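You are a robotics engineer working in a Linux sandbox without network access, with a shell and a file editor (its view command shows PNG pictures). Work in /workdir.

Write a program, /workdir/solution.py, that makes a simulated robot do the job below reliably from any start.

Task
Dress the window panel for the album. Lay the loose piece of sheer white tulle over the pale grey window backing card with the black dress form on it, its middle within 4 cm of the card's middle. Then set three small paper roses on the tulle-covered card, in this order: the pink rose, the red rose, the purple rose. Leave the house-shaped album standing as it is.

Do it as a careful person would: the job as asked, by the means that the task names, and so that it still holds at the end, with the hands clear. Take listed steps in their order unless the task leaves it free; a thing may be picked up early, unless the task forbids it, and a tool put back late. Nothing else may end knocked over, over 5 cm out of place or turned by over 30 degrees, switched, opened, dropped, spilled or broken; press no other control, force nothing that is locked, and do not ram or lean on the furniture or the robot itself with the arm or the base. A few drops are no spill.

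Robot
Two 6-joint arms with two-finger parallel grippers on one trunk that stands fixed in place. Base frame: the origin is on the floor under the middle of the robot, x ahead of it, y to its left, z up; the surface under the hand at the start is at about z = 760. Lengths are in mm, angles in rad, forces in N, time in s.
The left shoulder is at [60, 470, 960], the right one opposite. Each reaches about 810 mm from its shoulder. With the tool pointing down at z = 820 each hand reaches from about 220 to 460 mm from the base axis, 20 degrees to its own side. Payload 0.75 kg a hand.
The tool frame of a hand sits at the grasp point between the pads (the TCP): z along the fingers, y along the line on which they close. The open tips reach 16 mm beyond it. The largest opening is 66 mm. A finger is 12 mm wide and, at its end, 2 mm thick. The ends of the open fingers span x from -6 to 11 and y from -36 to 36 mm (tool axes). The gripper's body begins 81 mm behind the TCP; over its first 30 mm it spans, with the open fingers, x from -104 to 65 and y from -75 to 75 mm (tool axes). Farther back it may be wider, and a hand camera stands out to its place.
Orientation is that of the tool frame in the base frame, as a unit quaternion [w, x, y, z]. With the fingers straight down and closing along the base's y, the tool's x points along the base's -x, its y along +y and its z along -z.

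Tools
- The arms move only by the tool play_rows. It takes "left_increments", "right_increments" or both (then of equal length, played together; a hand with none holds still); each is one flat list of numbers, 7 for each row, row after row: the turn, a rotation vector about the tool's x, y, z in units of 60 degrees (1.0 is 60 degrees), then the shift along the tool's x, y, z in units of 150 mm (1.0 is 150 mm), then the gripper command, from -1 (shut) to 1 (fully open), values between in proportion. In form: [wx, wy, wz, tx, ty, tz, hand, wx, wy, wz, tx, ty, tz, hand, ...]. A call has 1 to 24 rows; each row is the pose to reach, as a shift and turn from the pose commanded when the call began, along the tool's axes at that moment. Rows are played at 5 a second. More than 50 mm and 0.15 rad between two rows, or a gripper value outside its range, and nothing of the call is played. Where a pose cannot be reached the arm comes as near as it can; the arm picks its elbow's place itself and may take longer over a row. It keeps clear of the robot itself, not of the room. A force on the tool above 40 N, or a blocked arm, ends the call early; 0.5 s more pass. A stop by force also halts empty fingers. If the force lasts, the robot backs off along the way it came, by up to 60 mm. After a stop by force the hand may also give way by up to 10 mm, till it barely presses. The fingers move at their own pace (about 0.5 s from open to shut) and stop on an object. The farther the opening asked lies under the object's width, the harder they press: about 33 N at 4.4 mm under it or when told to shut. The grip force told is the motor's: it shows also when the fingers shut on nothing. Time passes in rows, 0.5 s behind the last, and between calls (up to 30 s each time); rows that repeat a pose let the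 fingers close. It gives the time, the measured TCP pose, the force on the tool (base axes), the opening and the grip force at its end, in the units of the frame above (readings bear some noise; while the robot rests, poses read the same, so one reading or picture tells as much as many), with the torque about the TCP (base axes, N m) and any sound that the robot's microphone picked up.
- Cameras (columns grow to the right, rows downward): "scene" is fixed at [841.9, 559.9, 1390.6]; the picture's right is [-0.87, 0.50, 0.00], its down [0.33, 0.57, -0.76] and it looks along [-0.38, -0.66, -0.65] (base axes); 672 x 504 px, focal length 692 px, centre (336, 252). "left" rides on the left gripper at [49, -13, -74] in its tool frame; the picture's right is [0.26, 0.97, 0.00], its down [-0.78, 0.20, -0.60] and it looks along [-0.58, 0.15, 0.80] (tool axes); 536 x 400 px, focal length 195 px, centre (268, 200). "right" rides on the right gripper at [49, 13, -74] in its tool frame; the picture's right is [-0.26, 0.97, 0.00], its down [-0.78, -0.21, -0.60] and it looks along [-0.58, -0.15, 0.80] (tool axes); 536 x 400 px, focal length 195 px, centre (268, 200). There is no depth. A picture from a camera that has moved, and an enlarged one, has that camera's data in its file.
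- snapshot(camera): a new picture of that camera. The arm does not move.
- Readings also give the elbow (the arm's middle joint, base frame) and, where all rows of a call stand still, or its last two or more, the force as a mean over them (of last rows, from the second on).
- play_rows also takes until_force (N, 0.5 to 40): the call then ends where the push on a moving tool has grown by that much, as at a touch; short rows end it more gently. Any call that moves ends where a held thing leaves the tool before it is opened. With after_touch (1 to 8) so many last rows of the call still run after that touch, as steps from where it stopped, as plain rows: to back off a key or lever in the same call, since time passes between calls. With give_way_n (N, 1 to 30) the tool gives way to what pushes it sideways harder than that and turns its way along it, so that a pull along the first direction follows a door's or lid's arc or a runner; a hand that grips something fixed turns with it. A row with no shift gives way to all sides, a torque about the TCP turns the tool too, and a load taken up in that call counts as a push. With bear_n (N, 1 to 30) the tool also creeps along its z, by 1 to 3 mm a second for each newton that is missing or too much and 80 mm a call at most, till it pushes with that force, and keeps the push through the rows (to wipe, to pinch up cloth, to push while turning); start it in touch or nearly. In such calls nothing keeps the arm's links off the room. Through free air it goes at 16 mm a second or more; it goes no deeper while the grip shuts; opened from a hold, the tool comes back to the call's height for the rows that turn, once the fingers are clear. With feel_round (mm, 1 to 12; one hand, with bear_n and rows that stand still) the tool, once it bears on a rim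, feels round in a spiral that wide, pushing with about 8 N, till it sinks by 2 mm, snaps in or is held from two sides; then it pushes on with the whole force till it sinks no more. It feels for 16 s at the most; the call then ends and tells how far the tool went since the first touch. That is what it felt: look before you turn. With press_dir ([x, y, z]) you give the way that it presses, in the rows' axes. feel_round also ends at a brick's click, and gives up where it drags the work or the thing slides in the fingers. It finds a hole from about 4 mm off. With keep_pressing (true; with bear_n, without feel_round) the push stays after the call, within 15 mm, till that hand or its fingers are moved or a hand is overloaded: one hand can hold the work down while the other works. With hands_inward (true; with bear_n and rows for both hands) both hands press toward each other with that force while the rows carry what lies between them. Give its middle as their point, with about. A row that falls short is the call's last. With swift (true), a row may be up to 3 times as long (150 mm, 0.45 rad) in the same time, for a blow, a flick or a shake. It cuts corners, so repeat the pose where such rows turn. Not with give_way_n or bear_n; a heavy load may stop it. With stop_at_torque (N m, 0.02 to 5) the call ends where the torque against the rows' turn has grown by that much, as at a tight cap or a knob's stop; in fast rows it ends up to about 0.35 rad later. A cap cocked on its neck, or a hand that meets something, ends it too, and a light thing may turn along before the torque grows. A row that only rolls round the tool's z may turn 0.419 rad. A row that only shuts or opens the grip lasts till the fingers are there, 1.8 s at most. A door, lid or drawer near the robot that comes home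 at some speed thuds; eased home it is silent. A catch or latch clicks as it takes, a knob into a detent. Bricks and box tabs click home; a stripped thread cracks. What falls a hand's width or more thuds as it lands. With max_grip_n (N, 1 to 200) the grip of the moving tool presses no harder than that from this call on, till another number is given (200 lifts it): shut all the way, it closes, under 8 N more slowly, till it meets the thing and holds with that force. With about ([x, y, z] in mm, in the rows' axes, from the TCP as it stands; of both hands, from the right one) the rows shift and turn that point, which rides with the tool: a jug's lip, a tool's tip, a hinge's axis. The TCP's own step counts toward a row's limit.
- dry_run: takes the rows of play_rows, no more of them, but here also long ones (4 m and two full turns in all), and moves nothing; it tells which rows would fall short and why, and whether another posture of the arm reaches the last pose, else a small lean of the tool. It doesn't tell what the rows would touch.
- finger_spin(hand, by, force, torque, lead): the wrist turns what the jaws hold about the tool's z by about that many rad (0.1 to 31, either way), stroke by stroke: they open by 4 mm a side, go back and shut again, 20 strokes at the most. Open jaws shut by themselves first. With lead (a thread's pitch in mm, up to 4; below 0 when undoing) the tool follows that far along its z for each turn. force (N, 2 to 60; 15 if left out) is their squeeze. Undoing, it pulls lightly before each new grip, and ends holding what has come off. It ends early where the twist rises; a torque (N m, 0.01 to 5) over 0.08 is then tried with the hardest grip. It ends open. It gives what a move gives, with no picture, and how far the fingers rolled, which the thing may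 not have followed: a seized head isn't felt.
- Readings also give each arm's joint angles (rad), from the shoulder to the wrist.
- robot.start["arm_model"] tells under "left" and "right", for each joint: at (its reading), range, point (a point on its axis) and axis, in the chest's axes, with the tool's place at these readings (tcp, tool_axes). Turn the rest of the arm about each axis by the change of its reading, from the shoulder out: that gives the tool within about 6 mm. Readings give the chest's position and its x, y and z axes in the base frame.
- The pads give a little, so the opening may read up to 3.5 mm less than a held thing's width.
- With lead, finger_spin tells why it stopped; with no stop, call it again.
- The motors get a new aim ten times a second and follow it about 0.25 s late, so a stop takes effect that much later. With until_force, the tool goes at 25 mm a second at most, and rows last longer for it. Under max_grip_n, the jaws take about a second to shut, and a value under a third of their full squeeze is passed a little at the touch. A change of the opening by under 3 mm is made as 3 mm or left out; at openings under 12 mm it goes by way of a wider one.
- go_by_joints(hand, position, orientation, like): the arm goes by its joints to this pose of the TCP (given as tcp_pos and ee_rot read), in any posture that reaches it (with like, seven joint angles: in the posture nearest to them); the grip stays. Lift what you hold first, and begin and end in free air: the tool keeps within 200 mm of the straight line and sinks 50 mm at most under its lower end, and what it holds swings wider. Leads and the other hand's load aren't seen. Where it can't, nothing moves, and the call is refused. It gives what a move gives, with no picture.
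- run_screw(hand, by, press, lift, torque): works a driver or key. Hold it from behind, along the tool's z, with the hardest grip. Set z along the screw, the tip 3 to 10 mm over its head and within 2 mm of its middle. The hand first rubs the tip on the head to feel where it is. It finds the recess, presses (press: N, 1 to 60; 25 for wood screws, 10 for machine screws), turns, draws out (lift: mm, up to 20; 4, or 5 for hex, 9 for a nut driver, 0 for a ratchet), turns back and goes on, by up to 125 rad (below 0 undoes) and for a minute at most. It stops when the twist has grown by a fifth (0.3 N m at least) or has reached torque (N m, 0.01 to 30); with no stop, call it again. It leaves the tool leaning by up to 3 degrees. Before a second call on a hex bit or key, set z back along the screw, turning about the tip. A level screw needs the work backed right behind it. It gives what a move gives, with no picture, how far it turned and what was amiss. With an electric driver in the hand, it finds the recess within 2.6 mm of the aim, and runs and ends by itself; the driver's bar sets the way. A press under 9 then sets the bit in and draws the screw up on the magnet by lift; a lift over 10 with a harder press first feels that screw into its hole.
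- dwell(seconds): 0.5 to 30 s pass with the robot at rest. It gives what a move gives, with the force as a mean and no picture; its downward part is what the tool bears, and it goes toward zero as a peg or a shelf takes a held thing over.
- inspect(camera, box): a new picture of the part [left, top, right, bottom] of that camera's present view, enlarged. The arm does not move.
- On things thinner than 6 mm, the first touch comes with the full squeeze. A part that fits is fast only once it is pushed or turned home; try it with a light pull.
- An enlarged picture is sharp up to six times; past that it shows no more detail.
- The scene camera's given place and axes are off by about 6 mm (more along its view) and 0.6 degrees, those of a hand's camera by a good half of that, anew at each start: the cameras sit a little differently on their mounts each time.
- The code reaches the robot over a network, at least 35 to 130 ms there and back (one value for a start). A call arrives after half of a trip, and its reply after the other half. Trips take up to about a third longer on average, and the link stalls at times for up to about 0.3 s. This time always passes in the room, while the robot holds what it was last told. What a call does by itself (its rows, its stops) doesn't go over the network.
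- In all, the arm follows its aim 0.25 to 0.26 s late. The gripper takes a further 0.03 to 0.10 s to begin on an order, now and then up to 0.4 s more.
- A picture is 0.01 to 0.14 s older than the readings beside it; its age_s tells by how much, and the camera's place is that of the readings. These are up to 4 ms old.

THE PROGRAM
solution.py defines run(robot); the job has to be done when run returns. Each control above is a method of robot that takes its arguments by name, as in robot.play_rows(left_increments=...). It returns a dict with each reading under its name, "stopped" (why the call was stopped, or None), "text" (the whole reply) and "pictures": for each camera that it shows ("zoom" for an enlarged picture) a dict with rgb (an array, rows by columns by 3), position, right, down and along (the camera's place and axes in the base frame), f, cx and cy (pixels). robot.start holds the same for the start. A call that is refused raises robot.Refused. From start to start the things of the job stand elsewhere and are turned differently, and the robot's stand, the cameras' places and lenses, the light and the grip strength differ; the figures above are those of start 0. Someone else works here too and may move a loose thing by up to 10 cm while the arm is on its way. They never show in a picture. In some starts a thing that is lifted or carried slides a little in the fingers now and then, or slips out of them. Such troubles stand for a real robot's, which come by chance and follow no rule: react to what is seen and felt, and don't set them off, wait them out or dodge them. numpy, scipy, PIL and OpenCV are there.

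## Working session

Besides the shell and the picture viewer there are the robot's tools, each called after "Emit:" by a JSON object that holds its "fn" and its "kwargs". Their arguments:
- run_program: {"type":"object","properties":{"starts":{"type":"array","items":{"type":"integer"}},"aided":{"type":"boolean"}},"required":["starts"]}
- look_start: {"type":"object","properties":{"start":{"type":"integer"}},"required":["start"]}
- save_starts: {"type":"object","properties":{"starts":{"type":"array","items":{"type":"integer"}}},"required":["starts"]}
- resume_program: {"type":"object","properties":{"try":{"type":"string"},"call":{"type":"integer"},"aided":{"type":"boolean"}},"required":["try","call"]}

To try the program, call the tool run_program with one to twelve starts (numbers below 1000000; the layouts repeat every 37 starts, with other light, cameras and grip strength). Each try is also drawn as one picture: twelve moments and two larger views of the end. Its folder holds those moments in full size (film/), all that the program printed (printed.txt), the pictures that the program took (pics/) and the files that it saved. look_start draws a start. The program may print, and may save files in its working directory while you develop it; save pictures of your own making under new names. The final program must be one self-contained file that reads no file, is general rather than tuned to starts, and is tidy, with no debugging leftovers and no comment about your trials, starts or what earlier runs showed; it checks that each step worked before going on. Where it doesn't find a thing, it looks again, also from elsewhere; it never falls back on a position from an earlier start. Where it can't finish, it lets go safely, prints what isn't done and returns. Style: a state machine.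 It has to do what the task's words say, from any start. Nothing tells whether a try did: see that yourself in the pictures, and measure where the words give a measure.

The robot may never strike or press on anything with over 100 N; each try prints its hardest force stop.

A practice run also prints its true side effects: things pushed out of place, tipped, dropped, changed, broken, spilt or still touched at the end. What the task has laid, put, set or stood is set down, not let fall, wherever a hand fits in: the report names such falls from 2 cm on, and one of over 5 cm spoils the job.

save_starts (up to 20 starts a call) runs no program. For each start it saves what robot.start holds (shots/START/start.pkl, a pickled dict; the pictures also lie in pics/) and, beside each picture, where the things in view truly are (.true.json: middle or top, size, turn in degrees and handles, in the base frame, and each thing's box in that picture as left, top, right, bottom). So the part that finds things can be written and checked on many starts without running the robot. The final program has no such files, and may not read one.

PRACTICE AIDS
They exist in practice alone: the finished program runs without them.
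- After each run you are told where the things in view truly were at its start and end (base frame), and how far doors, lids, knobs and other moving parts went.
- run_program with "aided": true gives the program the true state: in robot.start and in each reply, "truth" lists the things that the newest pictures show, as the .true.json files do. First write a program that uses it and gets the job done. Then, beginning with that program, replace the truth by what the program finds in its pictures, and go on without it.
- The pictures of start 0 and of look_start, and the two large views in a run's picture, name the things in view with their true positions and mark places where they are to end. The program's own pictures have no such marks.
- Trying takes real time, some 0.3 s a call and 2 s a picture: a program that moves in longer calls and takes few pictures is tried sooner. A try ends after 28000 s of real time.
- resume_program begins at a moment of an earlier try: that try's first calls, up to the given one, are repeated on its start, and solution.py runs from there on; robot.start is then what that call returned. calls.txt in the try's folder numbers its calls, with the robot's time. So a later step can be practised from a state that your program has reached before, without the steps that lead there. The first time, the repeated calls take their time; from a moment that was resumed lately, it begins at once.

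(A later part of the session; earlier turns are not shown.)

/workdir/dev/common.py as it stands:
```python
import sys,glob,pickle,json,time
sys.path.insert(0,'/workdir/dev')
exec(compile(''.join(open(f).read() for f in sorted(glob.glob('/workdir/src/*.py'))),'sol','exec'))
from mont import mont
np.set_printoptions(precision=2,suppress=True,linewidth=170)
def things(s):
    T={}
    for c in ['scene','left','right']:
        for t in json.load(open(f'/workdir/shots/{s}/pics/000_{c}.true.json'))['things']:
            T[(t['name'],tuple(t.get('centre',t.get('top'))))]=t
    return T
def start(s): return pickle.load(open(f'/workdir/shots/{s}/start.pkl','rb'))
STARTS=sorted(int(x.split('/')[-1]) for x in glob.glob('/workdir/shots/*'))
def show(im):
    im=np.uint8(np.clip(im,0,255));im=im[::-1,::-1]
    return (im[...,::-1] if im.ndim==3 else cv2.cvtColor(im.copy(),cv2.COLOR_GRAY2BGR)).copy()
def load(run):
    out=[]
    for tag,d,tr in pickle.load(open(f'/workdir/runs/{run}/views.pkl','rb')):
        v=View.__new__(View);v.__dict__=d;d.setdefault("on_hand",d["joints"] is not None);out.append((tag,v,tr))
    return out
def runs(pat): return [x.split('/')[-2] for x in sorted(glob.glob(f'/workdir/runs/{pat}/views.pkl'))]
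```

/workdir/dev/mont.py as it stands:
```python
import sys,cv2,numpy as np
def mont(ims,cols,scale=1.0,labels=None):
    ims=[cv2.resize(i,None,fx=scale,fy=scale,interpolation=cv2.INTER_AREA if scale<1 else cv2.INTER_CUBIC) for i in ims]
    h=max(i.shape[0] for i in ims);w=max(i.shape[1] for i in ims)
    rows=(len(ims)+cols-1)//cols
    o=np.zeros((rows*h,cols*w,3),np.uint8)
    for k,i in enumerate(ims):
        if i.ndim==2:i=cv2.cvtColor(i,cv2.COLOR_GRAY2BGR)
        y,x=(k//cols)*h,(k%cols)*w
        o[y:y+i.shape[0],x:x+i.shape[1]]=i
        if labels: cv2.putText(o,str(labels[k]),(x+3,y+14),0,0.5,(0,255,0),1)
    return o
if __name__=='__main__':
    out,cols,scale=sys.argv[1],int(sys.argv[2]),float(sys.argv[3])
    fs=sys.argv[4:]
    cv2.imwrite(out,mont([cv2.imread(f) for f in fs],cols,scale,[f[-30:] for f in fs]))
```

Emit:
{"fn": "run_program", "kwargs": {"starts": [18,32,67,72,45,48], "aided": true}}

```text
start 18: the program ran to its end; ended at 218 s after 142 calls; force stops 0; side effects: none; picture: runs/019_start18/film.png
truly, at the start (base frame, mm): tulle piece middle [304.0, 17.0, 763.0], its own corners [[258.0, 71.0, 760.0], [266.0, -36.0, 760.0], [348.0, -36.0, 760.0], [340.0, 71.0, 760.0]], 100% lying open; window backing top [467.0, 22.0, 763.0], turned -92.0 degrees; paper rose middle [472.0, 281.0, 764.0], turned -98.0 degrees; paper rose middle [548.0, 220.0, 764.0], turned 121.0 degrees; paper rose middle [475.0, 362.0, 764.0], turned -149.0 degrees; mini album middle [621.0, -271.0, 866.0], turned -173.0 degrees; small tulle bow middle [578.0, -228.0, 969.0], its own corners [[602.0, -219.0, 995.0], [581.0, -222.0, 999.0], [557.0, -221.0, 994.0], [612.0, -219.0, 987.0]], 23% lying open; small tulle bow knot middle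 [578.0, -232.0, 954.0], turned to -0.1 degrees (shut 0.0, open 188.0); album twine middle [516.0, -270.0, 861.0]; craft mat top [527.0, -68.0, 761.0], turned -90.0 degrees; album cover middle [623.0, -218.0, 860.0], turned to 24.8 degrees (shut 0.0, open 255.0); striped photo flap middle [579.0, -271.0, 826.0], turned to 0.0 degrees (shut 0.0, open 165.0); window backing middle [467.0, 22.0, 762.0], turned -90.0 degrees; flowered album page middle [622.0, -255.0, 850.0], turned to 9.6 degrees (shut 0.0, open 255.0); striped album page middle [626.0, -250.0, 847.0], turned to 8.4 degrees (shut 0.0, open 255.0); dotted album page middle [622.0, -273.0, 850.0], turned to 2.8 degrees (shut 0.0, open 255.0)
truly, at the end (base frame, mm): tulle piece middle [469.0, 32.0, 768.0], its own corners [[434.0, 92.0, 765.0], [426.0, -15.0, 763.0], [504.0, -24.0, 766.0], [506.0, 72.0, 786.0]], 94% lying open; window backing top [467.0, 22.0, 763.0], turned -92.0 degrees; paper rose middle [456.0, -3.0, 768.0], turned -118.0 degrees; paper rose middle [455.0, 24.0, 767.0], turned 82.0 degrees; paper rose middle [457.0, 52.0, 768.0], turned 172.0 degrees; mini album middle [621.0, -271.0, 866.0], turned -173.0 degrees; album twine middle [516.0, -270.0, 861.0]; small tulle bow middle [578.0, -228.0, 969.0], its own corners [[602.0, -219.0, 995.0], [581.0, -222.0, 999.0], [557.0, -221.0, 994.0], [612.0, -219.0, 987.0]], 23% lying open; small tulle bow knot middle [578.0, -232.0, 954.0], turned to -0.1 degrees (shut 0.0, open 188.0); dotted album page middle [622.0, -273.0, 850.0], turned to 2.7 degrees (shut 0.0, open 255.0); flowered album page middle [622.0, -255.0, 850.0], turned to 9.6 degrees (shut 0.0, open 255.0); large tulle bow knot middle [665.0, -237.0, 954.0], turned to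 -0.2 degrees (shut 0.0, open 188.0); striped album page middle [626.0, -250.0, 847.0], turned to 8.4 degrees (shut 0.0, open 255.0); album cover middle [623.0, -218.0, 860.0], turned to 24.9 degrees (shut 0.0, open 255.0); large tulle bow middle [669.0, -228.0, 956.0], its own corners [[611.0, -226.0, 946.0], [681.0, -225.0, 978.0], [697.0, -220.0, 923.0], [722.0, -227.0, 932.0]], 34% lying open
truly, parts that move: small tulle bow knot turns from 0 (shut) to 188 (open) degrees: -0.1 at the start, -0.1 to -0.1 on the way, -0.1 at the end; album cover turns from 0 (shut) to 255 (open) degrees: 24.8 at the start, 24.8 to 24.9 on the way, 24.9 at the end; striped photo flap turns from 0 (shut) to 165 (open) degrees: 0 at the start, 0 to 0 on the way, 0 at the end; flowered album page turns from 0 (shut) to 255 (open) degrees: 9.6 at the start, 9.6 to 9.6 on the way, 9.6 at the end; striped album page turns from 0 (shut) to 255 (open) degrees: 8.4 at the start, 8.4 to 8.4 on the way, 8.4 at the end; dotted album page turns from 0 (shut) to 255 (open) degrees: 2.8 at the start, 2.7 to 2.8 on the way, 2.7 at the end; large tulle bow knot turns from 0 (shut) to 188 (open) degrees: -0.2 at the start, -0.2 to -0.2 on the way, -0.2 at the end; desk lamp head turns from 0 (shut) to 50 (open) degrees: 0 at the start, 0 to 0 on the way, 0 at the end

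start 32: the program ran to its end; ended at 70 s after 36 calls; force stops 0; side effects: none; picture: runs/019_start32/film.png
truly, at the start (base frame, mm): tulle piece middle [203.0, 298.0, 763.0], its own corners [[132.0, 303.0, 760.0], [214.0, 234.0, 760.0], [272.0, 291.0, 760.0], [190.0, 361.0, 760.0]], 100% lying open; window backing top [315.0, 416.0, 763.0], turned -47.0 degrees; paper rose middle [210.0, 540.0, 764.0], turned 15.0 degrees; paper rose middle [203.0, 698.0, 764.0], turned -41.0 degrees; mini album middle [527.0, 423.0, 866.0], turned -146.0 degrees; small tulle bow middle [469.0, 443.0, 969.0], its own corners [[486.0, 462.0, 995.0], [469.0, 450.0, 999.0], [447.0, 439.0, 994.0], [496.0, 466.0, 987.0]], 23% lying open; small tulle bow knot middle [471.0, 439.0, 954.0], turned to -0.0 degrees (shut 0.0, open 188.0); album twine middle [432.0, 378.0, 861.0]; window backing middle [315.0, 416.0, 762.0], turned -45.0 degrees; album cover middle [505.0, 471.0, 860.0], turned to 24.8 degrees (shut 0.0, open 255.0); striped photo flap middle [489.0, 405.0, 826.0], turned to 0.0 degrees (shut 0.0, open 165.0); craft mat top [421.0, 395.0, 761.0], turned -45.0 degrees; flowered album page middle [521.0, 438.0, 850.0], turned to 9.6 degrees (shut 0.0, open 255.0); striped album page middle [522.0, 445.0, 847.0], turned to 8.5 degrees (shut 0.0, open 255.0); large tulle bow knot middle [551.0, 474.0, 954.0], turned to -0.1 degrees (shut 0.0, open 188.0); dotted album page middle [528.0, 422.0, 850.0], turned to 2.8 degrees (shut 0.0, open 255.0)
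truly, at the end (base frame, mm): tulle piece middle [203.0, 298.0, 763.0], its own corners [[132.0, 303.0, 760.0], [214.0, 234.0, 760.0], [272.0, 291.0, 760.0], [190.0, 361.0, 760.0]], 100% lying open; window backing top [315.0, 416.0, 763.0], turned -47.0 degrees; paper rose middle [210.0, 540.0, 764.0], turned 15.0 degrees; paper rose middle [203.0, 698.0, 764.0], turned -41.0 degrees; mini album middle [527.0, 423.0, 866.0], turned -146.0 degrees; small tulle bow middle [469.0, 443.0, 969.0], its own corners [[486.0, 462.0, 995.0], [469.0, 450.0, 999.0], [447.0, 439.0, 994.0], [496.0, 466.0, 987.0]], 23% lying open; large tulle bow middle [550.0, 483.0, 956.0], its own corners [[498.0, 459.0, 946.0], [560.0, 492.0, 978.0], [572.0, 503.0, 923.0], [598.0, 508.0, 932.0]], 31% lying open; album cover middle [505.0, 471.0, 860.0], turned to 24.8 degrees (shut 0.0, open 255.0); pink photo flap middle [481.0, 424.0, 829.0], turned to -0.0 degrees (shut 0.0, open 165.0); flowered album page middle [521.0, 438.0, 850.0], turned to 9.6 degrees (shut 0.0, open 255.0); striped album page middle [522.0, 445.0, 847.0], turned to 8.5 degrees (shut 0.0, open 255.0); dotted album page middle [528.0, 422.0, 850.0], turned to 2.8 degrees (shut 0.0, open 255.0); window backing middle [315.0, 416.0, 762.0], turned -45.0 degrees; craft mat top [421.0, 395.0, 761.0], turned -45.0 degrees; card tag middle [429.0, 719.0, 761.0], turned -42.0 degrees; glue bottle middle [558.0, 738.0, 855.0], turned -32.0 degrees
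truly, parts that move: small tulle bow knot turns from 0 (shut) to 188 (open) degrees: -0 at the start, -0 to -0 on the way, -0 at the end; album cover turns from 0 (shut) to 255 (open) degrees: 24.8 at the start, 24.8 to 24.8 on the way, 24.8 at the end; striped photo flap turns from 0 (shut) to 165 (open) degrees: 0 at the start, 0 to 0 on the way, 0 at the end; flowered album page turns from 0 (shut) to 255 (open) degrees: 9.6 at the start, 9.6 to 9.6 on the way, 9.6 at the end; striped album page turns from 0 (shut) to 255 (open) degrees: 8.5 at the start, 8.5 to 8.5 on the way, 8.5 at the end; large tulle bow knot turns from 0 (shut) to 188 (open) degrees: -0.1 at the start, -0.1 to -0.1 on the way, -0.1 at the end; dotted album page turns from 0 (shut) to 255 (open) degrees: 2.8 at the start, 2.8 to 2.8 on the way, 2.8 at the end; pink photo flap turns from 0 (shut) to 165 (open) degrees: -0 at the start, -0 to -0 on the way, -0 at the end
Not done: lay the tulle, set the pink rose, set the red rose, set the purple rose (the tulle is out of reach).

start 67: the program ran to its end; ended at 241 s after 150 calls; force stops 0; side effects: none; picture: runs/019_start67/film.png
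truly, at the start (base frame, mm): tulle piece middle [304.0, 17.0, 763.0], its own corners [[258.0, 71.0, 760.0], [266.0, -36.0, 760.0], [348.0, -36.0, 760.0], [340.0, 71.0, 760.0]], 100% lying open; window backing top [467.0, 22.0, 763.0], turned -92.0 degrees; paper rose middle [455.0, 282.0, 764.0], turned -24.0 degrees; paper rose middle [643.0, 268.0, 764.0], turned -179.0 degrees; paper rose middle [348.0, 326.0, 764.0], turned 21.0 degrees; mini album middle [623.0, -119.0, 866.0], turned -11.0 degrees; large tulle bow middle [564.0, -145.0, 956.0], its own corners [[618.0, -165.0, 946.0], [551.0, -145.0, 978.0], [535.0, -143.0, 923.0], [512.0, -129.0, 932.0]], 33% lying open; large tulle bow knot middle [570.0, -138.0, 954.0], turned to -0.3 degrees (shut 0.0, open 188.0); card tag middle [569.0, -124.0, 825.0], turned -21.0 degrees; album cover middle [605.0, -168.0, 860.0], turned to 24.8 degrees (shut 0.0, open 255.0); striped album page middle [611.0, -138.0, 847.0], turned to 8.5 degrees (shut 0.0, open 255.0); flowered album page middle [616.0, -134.0, 850.0], turned to 9.6 degrees (shut 0.0, open 255.0); small tulle bow middle [650.0, -173.0, 969.0], its own corners [[625.0, -175.0, 995.0], [645.0, -178.0, 999.0], [668.0, -186.0, 994.0], [615.0, -171.0, 987.0]], 23% lying open; dotted album page middle [622.0, -117.0, 850.0], turned to 2.7 degrees (shut 0.0, open 255.0); small tulle bow knot middle [651.0, -169.0, 954.0], turned to -0.3 degrees (shut 0.0, open 188.0); craft mat top [527.0, -68.0, 761.0], turned -90.0 degrees
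truly, at the end (base frame, mm): tulle piece middle [545.0, -20.0, 772.0], its own corners [[612.0, -5.0, 762.0], [511.0, 32.0, 763.0], [481.0, -35.0, 771.0], [573.0, -71.0, 777.0]], 94% lying open; window backing top [467.0, 22.0, 763.0], turned -92.0 degrees; paper rose middle [458.0, -12.0, 767.0], turned 50.0 degrees; paper rose middle [454.0, 19.0, 767.0], turned 170.0 degrees; paper rose middle [451.0, 41.0, 767.0], turned 94.0 degrees; mini album middle [623.0, -119.0, 866.0], turned -11.0 degrees; window frame middle [554.0, 605.0, 761.0], turned -93.0 degrees; large tulle bow middle [564.0, -145.0, 956.0], its own corners [[618.0, -165.0, 946.0], [551.0, -145.0, 978.0], [535.0, -143.0, 923.0], [512.0, -129.0, 932.0]], 33% lying open; large tulle bow knot middle [570.0, -138.0, 954.0], turned to -0.3 degrees (shut 0.0, open 188.0); small tulle bow middle [650.0, -173.0, 969.0], its own corners [[624.0, -175.0, 995.0], [645.0, -178.0, 999.0], [668.0, -186.0, 994.0], [615.0, -171.0, 987.0]], 23% lying open
truly, parts that move: large tulle bow knot turns from 0 (shut) to 188 (open) degrees: -0.3 at the start, -0.3 to -0.3 on the way, -0.3 at the end; album cover turns from 0 (shut) to 255 (open) degrees: 24.8 at the start, 24.8 to 24.8 on the way, 24.8 at the end; striped album page turns from 0 (shut) to 255 (open) degrees: 8.5 at the start, 8.4 to 8.5 on the way, 8.4 at the end; flowered album page turns from 0 (shut) to 255 (open) degrees: 9.6 at the start, 9.6 to 9.6 on the way, 9.6 at the end; dotted album page turns from 0 (shut) to 255 (open) degrees: 2.7 at the start, 2.7 to 2.7 on the way, 2.7 at the end; small tulle bow knot turns from 0 (shut) to 188 (open) degrees: -0.3 at the start, -0.3 to -0.3 on the way, -0.3 at the end; desk lamp head turns from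 0 (shut) to 50 (open) degrees: 0 at the start, 0 to 0 on the way, 0 at the end

start 72: the program ran to its end; ended at 272 s after 182 calls; force stops 0; side effects: none; picture: runs/019_start72/film.png
truly, at the start (base frame, mm): tulle piece middle [304.0, -33.0, 763.0], its own corners [[258.0, 21.0, 760.0], [266.0, -86.0, 760.0], [348.0, -86.0, 760.0], [340.0, 21.0, 760.0]], 100% lying open; window backing top [467.0, -28.0, 763.0], turned -92.0 degrees; paper rose middle [339.0, 159.0, 764.0], turned -84.0 degrees; paper rose middle [550.0, 343.0, 764.0], turned -85.0 degrees; paper rose middle [279.0, 270.0, 764.0], turned 163.0 degrees; mini album middle [616.0, -231.0, 866.0], turned -66.0 degrees; large tulle bow middle [561.0, -198.0, 956.0], its own corners [[576.0, -254.0, 946.0], [554.0, -187.0, 978.0], [545.0, -173.0, 924.0], [544.0, -147.0, 932.0]], 34% lying open; large tulle bow knot middle [570.0, -198.0, 954.0], turned to -0.1 degrees (shut 0.0, open 188.0); album cover middle [565.0, -245.0, 860.0], turned to 24.8 degrees (shut 0.0, open 255.0); small tulle bow middle [588.0, -284.0, 969.0], its own corners [[572.0, -264.0, 995.0], [581.0, -283.0, 999.0], [587.0, -307.0, 994.0], [569.0, -254.0, 987.0]], 23% lying open; small tulle bow knot middle [592.0, -283.0, 954.0], turned to -0.0 degrees (shut 0.0, open 188.0); card tag middle [581.0, -190.0, 825.0], turned -76.0 degrees; striped album page middle [594.0, -232.0, 847.0], turned to 8.5 degrees (shut 0.0, open 255.0); flowered album page middle [600.0, -234.0, 850.0], turned to 9.6 degrees (shut 0.0, open 255.0); window backing middle [467.0, -28.0, 762.0], turned -90.0 degrees; craft mat top [527.0, -118.0, 761.0], turned -90.0 degrees
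truly, at the end (base frame, mm): tulle piece middle [462.0, -25.0, 769.0], its own corners [[413.0, 26.0, 764.0], [432.0, -81.0, 763.0], [507.0, -72.0, 779.0], [495.0, 25.0, 771.0]], 98% lying open; window backing top [467.0, -28.0, 763.0], turned -92.0 degrees; paper rose middle [456.0, -65.0, 768.0], turned -119.0 degrees; paper rose middle [448.0, -33.0, 768.0], turned -97.0 degrees; paper rose middle [443.0, -3.0, 768.0], turned -96.0 degrees; mini album middle [616.0, -231.0, 866.0], turned -66.0 degrees; small tulle bow middle [588.0, -284.0, 969.0], its own corners [[572.0, -265.0, 995.0], [581.0, -283.0, 999.0], [587.0, -307.0, 994.0], [569.0, -254.0, 987.0]], 23% lying open; small tulle bow knot middle [592.0, -283.0, 954.0], turned to -0.0 degrees (shut 0.0, open 188.0); large tulle bow middle [561.0, -198.0, 956.0], its own corners [[576.0, -254.0, 946.0], [554.0, -187.0, 978.0], [545.0, -173.0, 923.0], [544.0, -147.0, 932.0]], 34% lying open; large tulle bow knot middle [570.0, -198.0, 954.0], turned to -0.1 degrees (shut 0.0, open 188.0); album cover middle [565.0, -245.0, 860.0], turned to 24.8 degrees (shut 0.0, open 255.0); striped album page middle [594.0, -232.0, 847.0], turned to 8.4 degrees (shut 0.0, open 255.0); flowered album page middle [600.0, -234.0, 850.0], turned to 9.6 degrees (shut 0.0, open 255.0); dotted album page middle [617.0, -230.0, 850.0], turned to 2.7 degrees (shut 0.0, open 255.0); card tag middle [581.0, -190.0, 825.0], turned -76.0 degrees
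truly, parts that move: large tulle bow knot turns from 0 (shut) to 188 (open) degrees: -0.1 at the start, -0.1 to -0.1 on the way, -0.1 at the end; album cover turns from 0 (shut) to 255 (open) degrees: 24.8 at the start, 24.8 to 24.8 on the way, 24.8 at the end; small tulle bow knot turns from 0 (shut) to 188 (open) degrees: -0 at the start, -0 to -0 on the way, -0 at the end; striped album page turns from 0 (shut) to 255 (open) degrees: 8.5 at the start, 8.4 to 8.5 on the way, 8.4 at the end; flowered album page turns from 0 (shut) to 255 (open) degrees: 9.6 at the start, 9.6 to 9.6 on the way, 9.6 at the end; dotted album page turns from 0 (shut) to 255 (open) degrees: 2.8 at the start, 2.7 to 2.8 on the way, 2.7 at the end; desk lamp head turns from 0 (shut) to 50 (open) degrees: 0 at the start, 0 to 0 on the way, 0 at the end; punch lever turns from 0 (shut) to 32 (open) degrees: -0 at the start, -0 to -0 on the way, -0 at the end

start 45: the program ran to its end; ended at 239 s after 153 calls; force stops 0; side effects: none; picture: runs/019_start45/film.png
truly, at the start (base frame, mm): tulle piece middle [304.0, 17.0, 763.0], its own corners [[258.0, 71.0, 760.0], [266.0, -36.0, 760.0], [348.0, -36.0, 760.0], [340.0, 71.0, 760.0]], 100% lying open; window backing top [467.0, 22.0, 763.0], turned -92.0 degrees; paper rose middle [383.0, 349.0, 764.0], turned 56.0 degrees; paper rose middle [635.0, 291.0, 764.0], turned -106.0 degrees; paper rose middle [311.0, 179.0, 764.0], turned 110.0 degrees; mini album middle [552.0, -241.0, 866.0], turned -44.0 degrees; large tulle bow middle [488.0, -230.0, 956.0], its own corners [[523.0, -276.0, 946.0], [478.0, -222.0, 978.0], [465.0, -213.0, 923.0], [454.0, -188.0, 932.0]], 31% lying open; window backing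 middle [467.0, 22.0, 762.0], turned -90.0 degrees; large tulle bow knot middle [498.0, -227.0, 954.0], turned to -0.2 degrees (shut 0.0, open 188.0); card tag middle [504.0, -215.0, 825.0], turned -54.0 degrees; small tulle bow middle [545.0, -300.0, 969.0], its own corners [[523.0, -288.0, 995.0], [538.0, -302.0, 999.0], [553.0, -321.0, 994.0], [517.0, -279.0, 987.0]], 23% lying open; album cover middle [510.0, -272.0, 860.0], turned to 24.8 degrees (shut 0.0, open 255.0); craft mat top [527.0, -68.0, 761.0], turned -90.0 degrees; striped album page middle [532.0, -250.0, 847.0], turned to 8.5 degrees (shut 0.0, open 255.0); flowered album page middle [538.0, -249.0, 850.0], turned to 9.6 degrees (shut 0.0, open 255.0); dotted album page middle [553.0, -239.0, 850.0], turned to 2.7 degrees (shut 0.0, open 255.0)
truly, at the end (base frame, mm): tulle piece middle [468.0, 31.0, 767.0], its own corners [[424.0, 86.0, 764.0], [433.0, -22.0, 763.0], [511.0, -16.0, 774.0], [506.0, 77.0, 764.0]], 95% lying open; window backing top [467.0, 22.0, 763.0], turned -92.0 degrees; paper rose middle [455.0, -4.0, 768.0], turned 135.0 degrees; paper rose middle [459.0, 16.0, 768.0], turned -143.0 degrees; paper rose middle [456.0, 45.0, 768.0], turned 60.0 degrees; mini album middle [552.0, -241.0, 866.0], turned -44.0 degrees; small tulle bow middle [545.0, -300.0, 969.0], its own corners [[523.0, -288.0, 995.0], [538.0, -302.0, 999.0], [553.0, -322.0, 994.0], [517.0, -279.0, 987.0]], 23% lying open; large tulle bow middle [488.0, -230.0, 956.0], its own corners [[523.0, -276.0, 946.0], [478.0, -222.0, 978.0], [465.0, -213.0, 923.0], [454.0, -188.0, 932.0]], 31% lying open; large tulle bow knot middle [498.0, -227.0, 954.0], turned to -0.2 degrees (shut 0.0, open 188.0); album cover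 middle [510.0, -272.0, 860.0], turned to 24.9 degrees (shut 0.0, open 255.0); striped album page middle [532.0, -250.0, 847.0], turned to 8.4 degrees (shut 0.0, open 255.0); flowered album page middle [538.0, -249.0, 850.0], turned to 9.6 degrees (shut 0.0, open 255.0); dotted album page middle [553.0, -239.0, 850.0], turned to 2.7 degrees (shut 0.0, open 255.0); window frame middle [554.0, 605.0, 761.0], turned -93.0 degrees
truly, parts that move: large tulle bow knot turns from 0 (shut) to 188 (open) degrees: -0.2 at the start, -0.2 to -0.2 on the way, -0.2 at the end; album cover turns from 0 (shut) to 255 (open) degrees: 24.8 at the start, 24.8 to 24.9 on the way, 24.9 at the end; striped album page turns from 0 (shut) to 255 (open) degrees: 8.5 at the start, 8.4 to 8.5 on the way, 8.4 at the end; flowered album page turns from 0 (shut) to 255 (open) degrees: 9.6 at the start, 9.6 to 9.6 on the way, 9.6 at the end; dotted album page turns from 0 (shut) to 255 (open) degrees: 2.7 at the start, 2.7 to 2.7 on the way, 2.7 at the end; desk lamp head turns from 0 (shut) to 50 (open) degrees: 0 at the start, 0 to 0 on the way, 0 at the end

start 48: the program ran to its end; ended at 256 s after 163 calls; force stops 0; side effects: none; picture: runs/019_start48/film.png
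truly, at the start (base frame, mm): tulle piece middle [304.0, 17.0, 763.0], its own corners [[258.0, 71.0, 760.0], [266.0, -36.0, 760.0], [348.0, -36.0, 760.0], [340.0, 71.0, 760.0]], 100% lying open; window backing top [467.0, 22.0, 763.0], turned -92.0 degrees; paper rose middle [408.0, 325.0, 764.0], turned -45.0 degrees; paper rose middle [650.0, 285.0, 764.0], turned 154.0 degrees; paper rose middle [322.0, 127.0, 764.0], turned -143.0 degrees; mini album middle [561.0, -200.0, 866.0], turned -124.0 degrees; small tulle bow middle [501.0, -204.0, 969.0], its own corners [[509.0, -180.0, 995.0], [498.0, -197.0, 999.0], [481.0, -215.0, 994.0], [516.0, -172.0, 987.0]], 22% lying open; small tulle bow knot middle [504.0, -207.0, 954.0], turned to -0.1 degrees (shut 0.0, open 188.0); large tulle bow middle [560.0, -135.0, 956.0], its own corners [[521.0, -178.0, 946.0], [566.0, -124.0, 978.0], [573.0, -109.0, 923.0], [595.0, -95.0, 932.0]], 33% lying open; large tulle bow knot middle [565.0, -144.0, 954.0], turned to -0.2 degrees (shut 0.0, open 188.0); album cover middle [523.0, -164.0, 860.0], turned to 24.8 degrees (shut 0.0, open 255.0); striped album page middle [548.0, -182.0, 847.0], turned to 8.5 degrees (shut 0.0, open 255.0); flowered album page middle [550.0, -188.0, 850.0], turned to 9.6 degrees (shut 0.0, open 255.0); dotted album page middle [563.0, -200.0, 850.0], turned to 2.8 degrees (shut 0.0, open 255.0); window backing middle [467.0, 22.0, 762.0], turned -90.0 degrees; craft mat top [527.0, -68.0, 761.0], turned -90.0 degrees
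truly, at the end (base frame, mm): tulle piece middle [463.0, 24.0, 770.0], its own corners [[416.0, 76.0, 764.0], [432.0, -31.0, 764.0], [506.0, -26.0, 782.0], [498.0, 73.0, 763.0]], 94% lying open; window backing top [467.0, 22.0, 763.0], turned -92.0 degrees; paper rose middle [459.0, -12.0, 768.0], turned 55.0 degrees; paper rose middle [447.0, 23.0, 769.0], turned 136.0 degrees; paper rose middle [448.0, 48.0, 768.0], turned -112.0 degrees; mini album middle [561.0, -200.0, 866.0], turned -124.0 degrees; small tulle bow middle [501.0, -204.0, 969.0], its own corners [[509.0, -180.0, 995.0], [498.0, -197.0, 999.0], [481.0, -215.0, 994.0], [516.0, -172.0, 987.0]], 22% lying open; small tulle bow knot middle [504.0, -207.0, 954.0], turned to -0.1 degrees (shut 0.0, open 188.0); dotted album page middle [563.0, -200.0, 850.0], turned to 2.7 degrees (shut 0.0, open 255.0); album cover middle [523.0, -164.0, 860.0], turned to 24.9 degrees (shut 0.0, open 255.0); flowered album page middle [550.0, -188.0, 850.0], turned to 9.6 degrees (shut 0.0, open 255.0); large tulle bow knot middle [565.0, -144.0, 954.0], turned to -0.2 degrees (shut 0.0, open 188.0); striped album page middle [548.0, -182.0, 847.0], turned to 8.3 degrees (shut 0.0, open 255.0); large tulle bow middle [560.0, -135.0, 956.0], its own corners [[521.0, -178.0, 946.0], [566.0, -124.0, 978.0], [573.0, -109.0, 923.0], [595.0, -95.0, 932.0]], 33% lying open
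truly, parts that move: small tulle bow knot turns from 0 (shut) to 188 (open) degrees: -0.1 at the start, -0.1 to -0.1 on the way, -0.1 at the end; large tulle bow knot turns from 0 (shut) to 188 (open) degrees: -0.2 at the start, -0.2 to -0.2 on the way, -0.2 at the end; album cover turns from 0 (shut) to 255 (open) degrees: 24.8 at the start, 24.8 to 24.9 on the way, 24.9 at the end; striped album page turns from 0 (shut) to 255 (open) degrees: 8.5 at the start, 8.3 to 8.5 on the way, 8.3 at the end; flowered album page turns from 0 (shut) to 255 (open) degrees: 9.6 at the start, 9.6 to 9.6 on the way, 9.6 at the end; dotted album page turns from 0 (shut) to 255 (open) degrees: 2.8 at the start, 2.7 to 2.8 on the way, 2.7 at the end; desk lamp head turns from 0 (shut) to 50 (open) degrees: 0 at the start, 0 to 0 on the way, 0 at the end
```

```bash
cd /workdir; python dev/brief.py '019*'; grep -E "STATE (set|check|lay)|TRUE|release|  tulle" runs/019_start67/log.txt | cut -c1-200 | tail -32;
```

```text
019_start18  LA CAL t9/-45 (314 F) t1/-45 ST LT (s0.71 d164) PT (1.6 z761.36) LAY LT (s1.4 d5) SORT ? PICK g18.6 SET r767.95 CHK PICK g18.9 SET r768.0 CHK PICK g19.2 SET r768.52 CHK CT (s1.4 d3) | maxerr [5, 4, 5]  

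019_start32  LA CAL t37/54 (242 T) t64/57 ST LT (s0.5 d162) PT | maxerr [2, 2, 2] Not done: lay the tulle, set the pink rose, set the red rose, set the purple rose (the tulle is out of reach). 

019_start45  LA CAL t5/-47 (445 T) t5/-47 ST LT (s0.74 d164) PT (1.7 z761.39) LAY LT (s2.47 d12) SORT ? ? ? PICK g19.3 SET r768.26 CHK PICK g18.9 SET r769.13 CHK PICK g18.9 SET r769.72 CHK CT (s2.57 d10) | maxerr [3, 5, 7]  

019_start48  LA CAL t9/-47 (445 T) t10/-48 ST LT (s0.67 d164) PT (2.2 z759.3) LAY LT (s3.09 d11) SORT ? ? PICK FIND ? PICK g30.4 g19.6 SET r769.61 CHK PICK g18.8 SET r769.56 CHK PICK g19.6 SET r770.4 CHK CT (s3.21 d8) | maxerr [4, 2, 6]  

019_start67  LA CAL t6/-56 (342 F) t6/-47 ST LT (s0.71 d164) PT (1.7 z759.59) LAY LT (s3.12 d8) SORT ? ? PICK g19.7 SET r770.12 CHK PICK g18.8 SET r769.57 CHK PICK g34.5 g18.8 SET r769.93 CHK CT (s1.33 d21) | maxerr [4, 3, 7]  

019_start72  LA CAL t1/-50 (439 T) t1/-50 ST LT (s0.61 d164) PT (0.0 z762.1) LT (s0.63 d168) PT (1.5 z760.62) LAY LT (s2.87 d14) SORT ? ? PICK g18.6 SET r770.06 CHK PICK PICK PICK g19.4 SET r770.36 CHK PICK g19.4 SET r770.31 CHK CT (s3.09 d9) | maxerr [4, 4, 7]  

    TRUE tulle [304, 17, 763] top 766 open 10 rot 4; rose [455, 282, 764]/0; rose [643, 268, 764]/0; rose [348, 326, 764]/0
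    TRUE tulle [304, 17, 763] top 766 open 10 rot 4; rose [455, 282, 764]/0; rose [643, 268, 764]/0; rose [348, 326, 764]/0; card [467, 22]
  tulle? [[308.0, 14.0], 0.09, 0.67]
  tulle [[308.0, 14.0], 0.09, 0.71] expected [308.0, 14.0] off card 164.05
STATE lay_tulle
    TRUE tulle [461, 24, 773] top 785 open 0.92 rot 8; rose [455, 282, 764]/0; rose [643, 268, 764]/0; rose [348, 326, 764]/0; card [467, 22]
  tulle [[465.4, 12.1], 0.17, 3.12] expected [471.4, 18.1] off card 8.79
STATE set_rose
    TRUE tulle [545, -20, 772] top 785 open 0.94 rot -111; rose [458, -12, 775]/4; rose [643, 268, 764]/0; rose [348, 326, 764]/0; card [467, 22]
  release 19.1 770.12 
STATE check_roses
    TRUE tulle [545, -20, 772] top 785 open 0.94 rot -111; rose [458, -12, 767]/0; rose [643, 268, 764]/0; rose [348, 326, 764]/0; card [467, 22]
STATE set_rose
    TRUE tulle [545, -20, 772] top 785 open 0.94 rot -111; rose [458, -12, 767]/0; rose [453, 18, 773]/17; rose [348, 326, 764]/0; card [467, 22]
  release 18.0 769.57 
STATE check_roses
    TRUE tulle [545, -20, 772] top 785 open 0.94 rot -111; rose [458, -12, 767]/0; rose [454, 19, 767]/0; rose [348, 326, 764]/0; card [467, 22]
STATE set_rose
    TRUE tulle [545, -20, 772] top 785 open 0.94 rot -111; rose [458, -12, 767]/0; rose [454, 19, 767]/0; rose [451, 42, 774]/15; card [467, 22]
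  release 18.3 769.93 
STATE check_roses
    TRUE tulle [545, -20, 772] top 785 open 0.94 rot -111; rose [458, -12, 767]/0; rose [454, 19, 767]/0; rose [451, 41, 767]/0; card [467, 22]
STATE check_tulle
  tulle [[477.0, -3.0], 1.13, 1.33] off card 21.84
```

```bash
cd /workdir; awk '/STATE sort_roses/{p=1} p{print} /STATE check_roses/{if(p)exit}' runs/019_start67/log.txt | cut -c1-190; ls runs/019_start67/film; cd dev; python - <<'E'
from common import *
L=load('019_start67');V=[(t,v) for t,v,_ in L if t in('set_rose','check_roses','locate_tulle','check_tulle','pick_rose')]
print([t for t,v in V])
V=[V[i] for i in (1,3,4,5)]
cv2.imwrite('/workdir/dev/m1.png',mont([v.rgb[...,::-1] for t,v in V],2,1.0,[t for t,v in V]))
E
```

```text
STATE sort_roses
   mv [565.0, 287.4, 1030.0] [-19.9, 15.0] err [0.1, -2.3, -2.1] 65.5
  rose? [645.5, 258.3] [[[648.5, 261.1], 0.54, 1.18, 0.47]] []
   mv [342.9, 326.5, 1030.0] [-26.9, 0.0] err [1.4, -0.8, 1.2] 65.5
  rose? [352.5, 321.7] [[[353.8, 321.5], 0.4, 0.12, 0.61], [[461.7, 277.1], 0.26, 0.58, 0.61]] []
STATE pick_rose
  pair 0.99 [240.0, 27.0, -47.5, 31.0]
   mv [460.1, 274.3, 831.0] [-120.0, 27.0] err [-2.2, -2.5, -0.8] 37.7
  rose 70 [461.7, 277.1] [[461.8, 275.9], 0.32, 0.58, 0.64]
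   mv [460.2, 273.2, 783.0] [-120.0, 27.0] err [-0.7, -1.7, -1.2] 37.7
  rose 22 [461.8, 275.9] [[461.2, 275.6], 0.51, 0.67, 0.73]
   mv [459.6, 272.9, 771.0] [-120.0, 27.0] err [-1.6, -1.3, -1.1] 37.7
   mv [461.2, 274.1, 768.5] [-120.0, 27.0] err [2.5, -1.7, 0.4] 37.7
   mv [461.2, 274.1, 766.0] [-120.0, 27.0] err [3.0, -1.4, 1.2] 37.7
   mv [461.2, 274.1, 763.5] [-120.0, 27.0] err [3.9, -1.4, 2.1] 37.7
   mv [461.2, 274.1, 761.0] [-120.0, 27.0] err [3.9, -1.3, 1.7] 37.7
   mv [461.2, 274.1, 759.3] [-120.0, 27.0] err [4.1, -1.4, 2.9] 38.0
   mv [461.2, 274.1, 757.8] [-120.0, 27.0] err [4.1, -1.4, 4.4] 38.0
  grip 19.7 761.93
   mv [459.6, 272.9, 791.0] [-120.0, 27.0] err [0.2, -3.2, 0.5] 19.1
STATE set_rose
   mv [464.2, -17.3, 791.0] [-47.5, 31.0] err [2.1, 0.5, -0.6] 19.1
   mv [464.2, -17.3, 779.8] [-47.5, 31.0] err [1.3, -0.5, 1.5] 19.1
   mv [463.0, -16.8, 777.3] [-47.5, 31.0] err [1.7, 0.3, 1.4] 19.1
   mv [463.0, -16.8, 774.8] [-47.5, 31.0] err [1.6, 0.3, 1.5] 19.1
   mv [463.0, -16.8, 772.3] [-47.5, 31.0] err [1.2, 0.4, 1.1] 19.1
   mv [463.0, -16.8, 769.8] [-47.5, 31.0] err [0.6, 0.2, 0.4] 19.1
    TRUE tulle [545, -20, 772] top 785 open 0.94 rot -111; rose [458, -12, 775]/4; rose [643, 268, 764]/0; rose [348, 326, 764]/0; card [467, 22]
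  release 19.1 770.12 
   mv [463.1, -16.2, 815.0] [-47.5, 30.8] err [-0.6, -0.3, -1.2] 29.3
STATE check_roses
00_0s.png
01_13s.png
02_41s.png
03_63s.png
04_77s.png
05_94s.png
06_108s.png
07_128s.png
08_154s.png
09_171s.png
10_210s.png
11_241s.png
['locate_tulle', 'locate_tulle', 'pick_rose', 'pick_rose', 'set_rose', 'check_roses', 'pick_rose', 'pick_rose', 'set_rose', 'check_roses', 'pick_rose', 'pick_rose', 'set_rose', 'check_roses', 'check_tulle']
```

View /workdir/dev/m1.png

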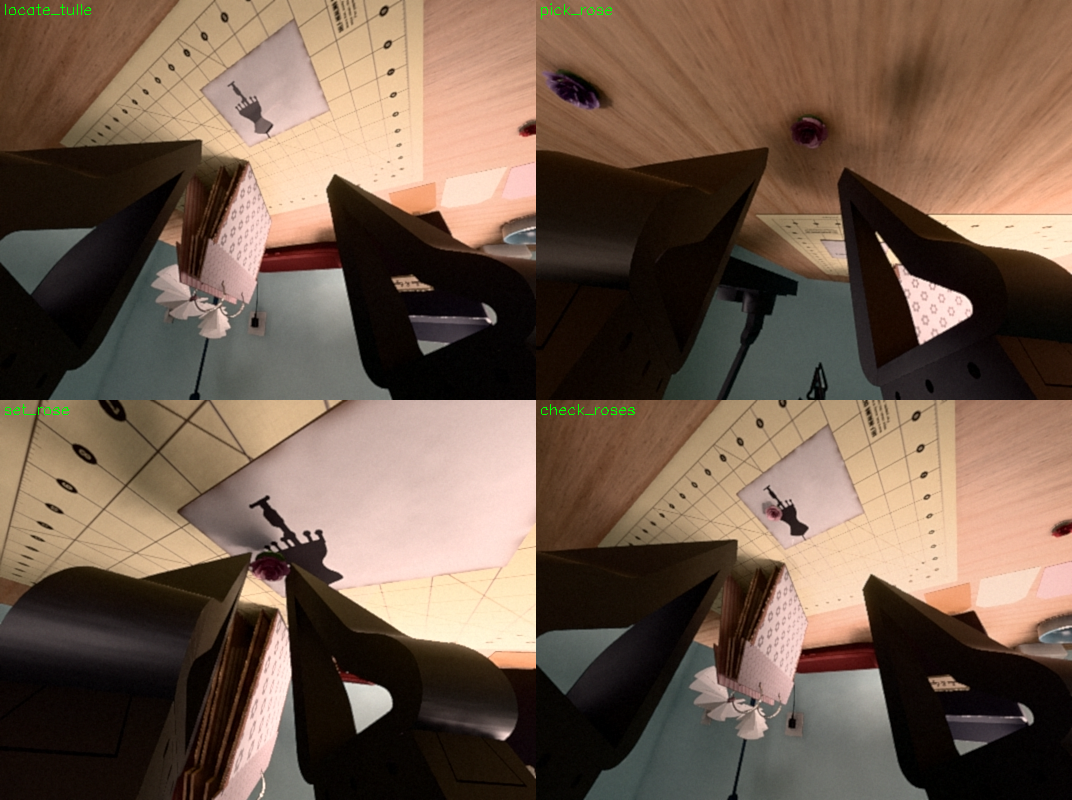

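```bash
cd /workdir; grep -n "" runs/019_start67/calls.txt | sed -n '66,92p' | cut -c1-150; ls runs/019_start67
```

```text
66:66 116.0 s snapshot
67:67 117.4 s play_rows
68:68 118.5 s play_rows
69:69 119.5 s play_rows
70:70 120.5 s play_rows
71:71 121.6 s play_rows
72:72 122.6 s play_rows
73:73 123.7 s play_rows
74:74 128.3 s play_rows
75:75 129.5 s play_rows
76:76 131.3 s play_rows
77:77 135.6 s play_rows
78:78 136.8 s play_rows
79:79 137.9 s play_rows
80:80 138.9 s play_rows
81:81 139.9 s play_rows
82:82 140.9 s play_rows
83:83 141.1 s snapshot
84:84 142.5 s play_rows
85:85 144.6 s play_rows
86:86 146.8 s play_rows
87:87 148.2 s play_rows
88:88 148.3 s snapshot
89:89 150.4 s play_rows
90:90 153.9 s play_rows
91:91 154.0 s snapshot
92:92 155.7 s play_rows
calls.txt
film
film.png
leads.pkl
log.txt
pics
printed.txt
solution.py
views.pkl
```

```bash
cd /workdir; cat > solution.py <<'E'
def run(robot):
    for i in range(2):
        r=robot.snapshot(camera="left")
        print([(t['centre'],t['top_z'],t['own_corners']) for t in r['truth'] if t['name']=='tulle piece'])
        robot.dwell(seconds=1)
E
```

```text
(no output)
```

Emit:
{"fn": "resume_program", "kwargs": {"try": "019_start67", "call": 77, "aided": true}}

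```text
start 67: the program ran to its end; ended at 139 s after 4 calls; force stops 0; side effects: rose is still touched; picture: runs/020_start67/film.png
truly, at the start (base frame, mm): tulle piece middle [304.0, 17.0, 763.0], its own corners [[258.0, 71.0, 760.0], [266.0, -36.0, 760.0], [348.0, -36.0, 760.0], [340.0, 71.0, 760.0]], 100% lying open; window backing top [467.0, 22.0, 763.0], turned -92.0 degrees; paper rose middle [455.0, 282.0, 764.0], turned -24.0 degrees; paper rose middle [643.0, 268.0, 764.0], turned -179.0 degrees; paper rose middle [348.0, 326.0, 764.0], turned 21.0 degrees; mini album middle [623.0, -119.0, 866.0], turned -11.0 degrees; large tulle bow middle [564.0, -145.0, 956.0], its own corners [[618.0, -165.0, 946.0], [551.0, -145.0, 978.0], [535.0, -143.0, 923.0], [512.0, -129.0, 932.0]], 33% lying open; large tulle bow knot middle [570.0, -138.0, 954.0], turned to -0.3 degrees (shut 0.0, open 188.0); card tag middle [569.0, -124.0, 825.0], turned -21.0 degrees; album cover middle [605.0, -168.0, 860.0], turned to 24.8 degrees (shut 0.0, open 255.0); striped album page middle [611.0, -138.0, 847.0], turned to 8.5 degrees (shut 0.0, open 255.0); flowered album page middle [616.0, -134.0, 850.0], turned to 9.6 degrees (shut 0.0, open 255.0); small tulle bow middle [650.0, -173.0, 969.0], its own corners [[625.0, -175.0, 995.0], [645.0, -178.0, 999.0], [668.0, -186.0, 994.0], [615.0, -171.0, 987.0]], 23% lying open; dotted album page middle [622.0, -117.0, 850.0], turned to 2.7 degrees (shut 0.0, open 255.0); small tulle bow knot middle [651.0, -169.0, 954.0], turned to -0.3 degrees (shut 0.0, open 188.0); craft mat top [527.0, -68.0, 761.0], turned -90.0 degrees
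truly, at the end (base frame, mm): tulle piece middle [461.0, 24.0, 773.0], its own corners [[415.0, 76.0, 763.0], [431.0, -31.0, 764.0], [504.0, -25.0, 771.0], [492.0, 73.0, 780.0]], 92% lying open; window backing top [467.0, 22.0, 763.0], turned -92.0 degrees; paper rose middle [462.0, -12.0, 796.0], turned 50.0 degrees; paper rose middle [643.0, 268.0, 764.0], turned -179.0 degrees; paper rose middle [348.0, 326.0, 764.0], turned 21.0 degrees; mini album middle [623.0, -119.0, 866.0], turned -11.0 degrees; window backing middle [467.0, 22.0, 762.0], turned -90.0 degrees; craft mat top [527.0, -68.0, 761.0], turned -90.0 degrees; dotted album page middle [622.0, -117.0, 850.0], turned to 2.7 degrees (shut 0.0, open 255.0); striped album page middle [611.0, -138.0, 847.0], turned to 8.4 degrees (shut 0.0, open 255.0); flowered album page middle [616.0, -134.0, 850.0], turned to 9.6 degrees (shut 0.0, open 255.0); large tulle bow middle [564.0, -145.0, 956.0], its own corners [[618.0, -165.0, 946.0], [551.0, -145.0, 978.0], [535.0, -143.0, 923.0], [512.0, -129.0, 932.0]], 33% lying open; album cover middle [604.0, -168.0, 860.0], turned to 24.8 degrees (shut 0.0, open 255.0); large tulle bow knot middle [570.0, -138.0, 954.0], turned to -0.3 degrees (shut 0.0, open 188.0); small tulle bow knot middle [651.0, -169.0, 954.0], turned to -0.3 degrees (shut 0.0, open 188.0); small tulle bow middle [650.0, -173.0, 969.0], its own corners [[624.0, -175.0, 995.0], [645.0, -178.0, 999.0], [668.0, -186.0, 994.0], [615.0, -171.0, 987.0]], 23% lying open
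truly, parts that move: large tulle bow knot turns from 0 (shut) to 188 (open) degrees: -0.3 at the start, -0.3 to -0.3 on the way, -0.3 at the end; album cover turns from 0 (shut) to 255 (open) degrees: 24.8 at the start, 24.8 to 24.8 on the way, 24.8 at the end; striped album page turns from 0 (shut) to 255 (open) degrees: 8.5 at the start, 8.4 to 8.5 on the way, 8.4 at the end; flowered album page turns from 0 (shut) to 255 (open) degrees: 9.6 at the start, 9.6 to 9.6 on the way, 9.6 at the end; dotted album page turns from 0 (shut) to 255 (open) degrees: 2.7 at the start, 2.7 to 2.7 on the way, 2.7 at the end; small tulle bow knot turns from 0 (shut) to 188 (open) degrees: -0.3 at the start, -0.3 to -0.3 on the way, -0.3 at the end
[([461.0, 24.0, 773.0], 785.0, [[415.0, 76.0, 763.0], [431.0, -31.0, 764.0], [504.0, -25.0, 771.0], [492.0, 73.0, 780.0]])]
[([461.0, 24.0, 773.0], 785.0, [[415.0, 76.0, 763.0], [431.0, -31.0, 764.0], [504.0, -25.0, 771.0], [492.0, 73.0, 780.0]])]
```

```bash
cd /workdir; cat > solution.py <<'E'
import numpy as np
from scipy.spatial.transform import Rotation
def run(robot):
    r=robot.start
    for i in range(7):
        s=robot.snapshot(camera="left")
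        print(s['left_tcp_pos'],[(t['centre'],t['top_z'],[c[2] for c in t['own_corners']]) for t in s['truth'] if t['name']=='tulle piece'],[t['centre'] for t in s['truth'] if t['name']=='paper rose'][0])
        w,x,y,z=s['left_ee_rot'];R=Rotation.from_quat([x,y,z,w]).as_matrix()
        row=[0,0,0,*(np.array([0,0,-2.5 if i<3 else -1.0])@R/150),-1]
        robot.play_rows(left_increments=[float(v) for v in row*2])
E
```

```text
(no output)
```

Emit:
{"fn": "resume_program", "kwargs": {"try": "019_start67", "call": 79, "aided": true}}

```text
start 67: the program crashed; ended at 138 s after 1 calls; force stops 0; side effects: rose is still touched; rose does not stay where it was left; picture: runs/021_start67/film.png
truly, at the start (base frame, mm): tulle piece middle [304.0, 17.0, 763.0], its own corners [[258.0, 71.0, 760.0], [266.0, -36.0, 760.0], [348.0, -36.0, 760.0], [340.0, 71.0, 760.0]], 100% lying open; window backing top [467.0, 22.0, 763.0], turned -92.0 degrees; paper rose middle [455.0, 282.0, 764.0], turned -24.0 degrees; paper rose middle [643.0, 268.0, 764.0], turned -179.0 degrees; paper rose middle [348.0, 326.0, 764.0], turned 21.0 degrees; mini album middle [623.0, -119.0, 866.0], turned -11.0 degrees; large tulle bow middle [564.0, -145.0, 956.0], its own corners [[618.0, -165.0, 946.0], [551.0, -145.0, 978.0], [535.0, -143.0, 923.0], [512.0, -129.0, 932.0]], 33% lying open; large tulle bow knot middle [570.0, -138.0, 954.0], turned to -0.3 degrees (shut 0.0, open 188.0); card tag middle [569.0, -124.0, 825.0], turned -21.0 degrees; album cover middle [605.0, -168.0, 860.0], turned to 24.8 degrees (shut 0.0, open 255.0); striped album page middle [611.0, -138.0, 847.0], turned to 8.5 degrees (shut 0.0, open 255.0); flowered album page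 middle [616.0, -134.0, 850.0], turned to 9.6 degrees (shut 0.0, open 255.0); small tulle bow middle [650.0, -173.0, 969.0], its own corners [[625.0, -175.0, 995.0], [645.0, -178.0, 999.0], [668.0, -186.0, 994.0], [615.0, -171.0, 987.0]], 23% lying open; dotted album page middle [622.0, -117.0, 850.0], turned to 2.7 degrees (shut 0.0, open 255.0); small tulle bow knot middle [651.0, -169.0, 954.0], turned to -0.3 degrees (shut 0.0, open 188.0); craft mat top [527.0, -68.0, 761.0], turned -90.0 degrees
truly, at the end (base frame, mm): tulle piece middle [461.0, 24.0, 773.0], its own corners [[415.0, 76.0, 763.0], [431.0, -31.0, 763.0], [504.0, -25.0, 771.0], [492.0, 73.0, 780.0]], 92% lying open; window backing top [467.0, 22.0, 763.0], turned -92.0 degrees; paper rose middle [460.0, -12.0, 783.0], turned 61.0 degrees; paper rose middle [643.0, 268.0, 764.0], turned -179.0 degrees; paper rose middle [348.0, 326.0, 764.0], turned 21.0 degrees; mini album middle [623.0, -119.0, 866.0], turned -11.0 degrees; window backing middle [467.0, 22.0, 762.0], turned -90.0 degrees; craft mat top [527.0, -68.0, 761.0], turned -90.0 degrees; dotted album page middle [622.0, -117.0, 850.0], turned to 2.7 degrees (shut 0.0, open 255.0); striped album page middle [611.0, -138.0, 847.0], turned to 8.4 degrees (shut 0.0, open 255.0); flowered album page middle [616.0, -134.0, 850.0], turned to 9.6 degrees (shut 0.0, open 255.0); album cover middle [604.0, -168.0, 860.0], turned to 24.8 degrees (shut 0.0, open 255.0); large tulle bow middle [564.0, -145.0, 956.0], its own corners [[618.0, -165.0, 946.0], [551.0, -145.0, 978.0], [535.0, -143.0, 923.0], [512.0, -129.0, 932.0]], 33% lying open; large tulle bow knot middle [570.0, -138.0, 954.0], turned to -0.3 degrees (shut 0.0, open 188.0);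 small tulle bow knot middle [651.0, -169.0, 954.0], turned to -0.3 degrees (shut 0.0, open 188.0); album twine middle [722.0, -152.0, 861.0]
truly, parts that move: large tulle bow knot turns from 0 (shut) to 188 (open) degrees: -0.3 at the start, -0.3 to -0.3 on the way, -0.3 at the end; album cover turns from 0 (shut) to 255 (open) degrees: 24.8 at the start, 24.8 to 24.8 on the way, 24.8 at the end; striped album page turns from 0 (shut) to 255 (open) degrees: 8.5 at the start, 8.4 to 8.5 on the way, 8.4 at the end; flowered album page turns from 0 (shut) to 255 (open) degrees: 9.6 at the start, 9.6 to 9.6 on the way, 9.6 at the end; dotted album page turns from 0 (shut) to 255 (open) degrees: 2.7 at the start, 2.7 to 2.7 on the way, 2.7 at the end; small tulle bow knot turns from 0 (shut) to 188 (open) degrees: -0.3 at the start, -0.3 to -0.3 on the way, -0.3 at the end
Traceback (most recent call last):
  File "solution.py", line 7, in run
    print(s['left_tcp_pos'],[(t['centre'],t['top_z'],[c[2] for c in t['own_corners']]) for t in s['truth'] if t['name']=='tulle piece'],[t['centre'] for t in s['truth'] if t['name']=='paper rose'][0])
          ~^^^^^^^^^^^^^^^^
KeyError: 'left_tcp_pos'
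```

```bash
cd /workdir; cat > solution.py <<'E'
import numpy as np
from scipy.spatial.transform import Rotation
def run(robot):
    r=robot.start
    for i in range(7):
        s=robot.snapshot(camera="left")
        print(r['left_tcp_pos'],[(t['centre'],t['top_z'],[c[2] for c in t['own_corners']]) for t in s['truth'] if t['name']=='tulle piece'],[t['centre'] for t in s['truth'] if t['name']=='paper rose'][:1])
        w,x,y,z=r['left_ee_rot'];R=Rotation.from_quat([x,y,z,w]).as_matrix()
        row=[0,0,0,*(np.array([0,0,-2.5 if i<3 else -1.0])@R/150),-1]
        r=robot.play_rows(left_increments=[float(v) for v in row*2])
E
```

```text
(no output)
```

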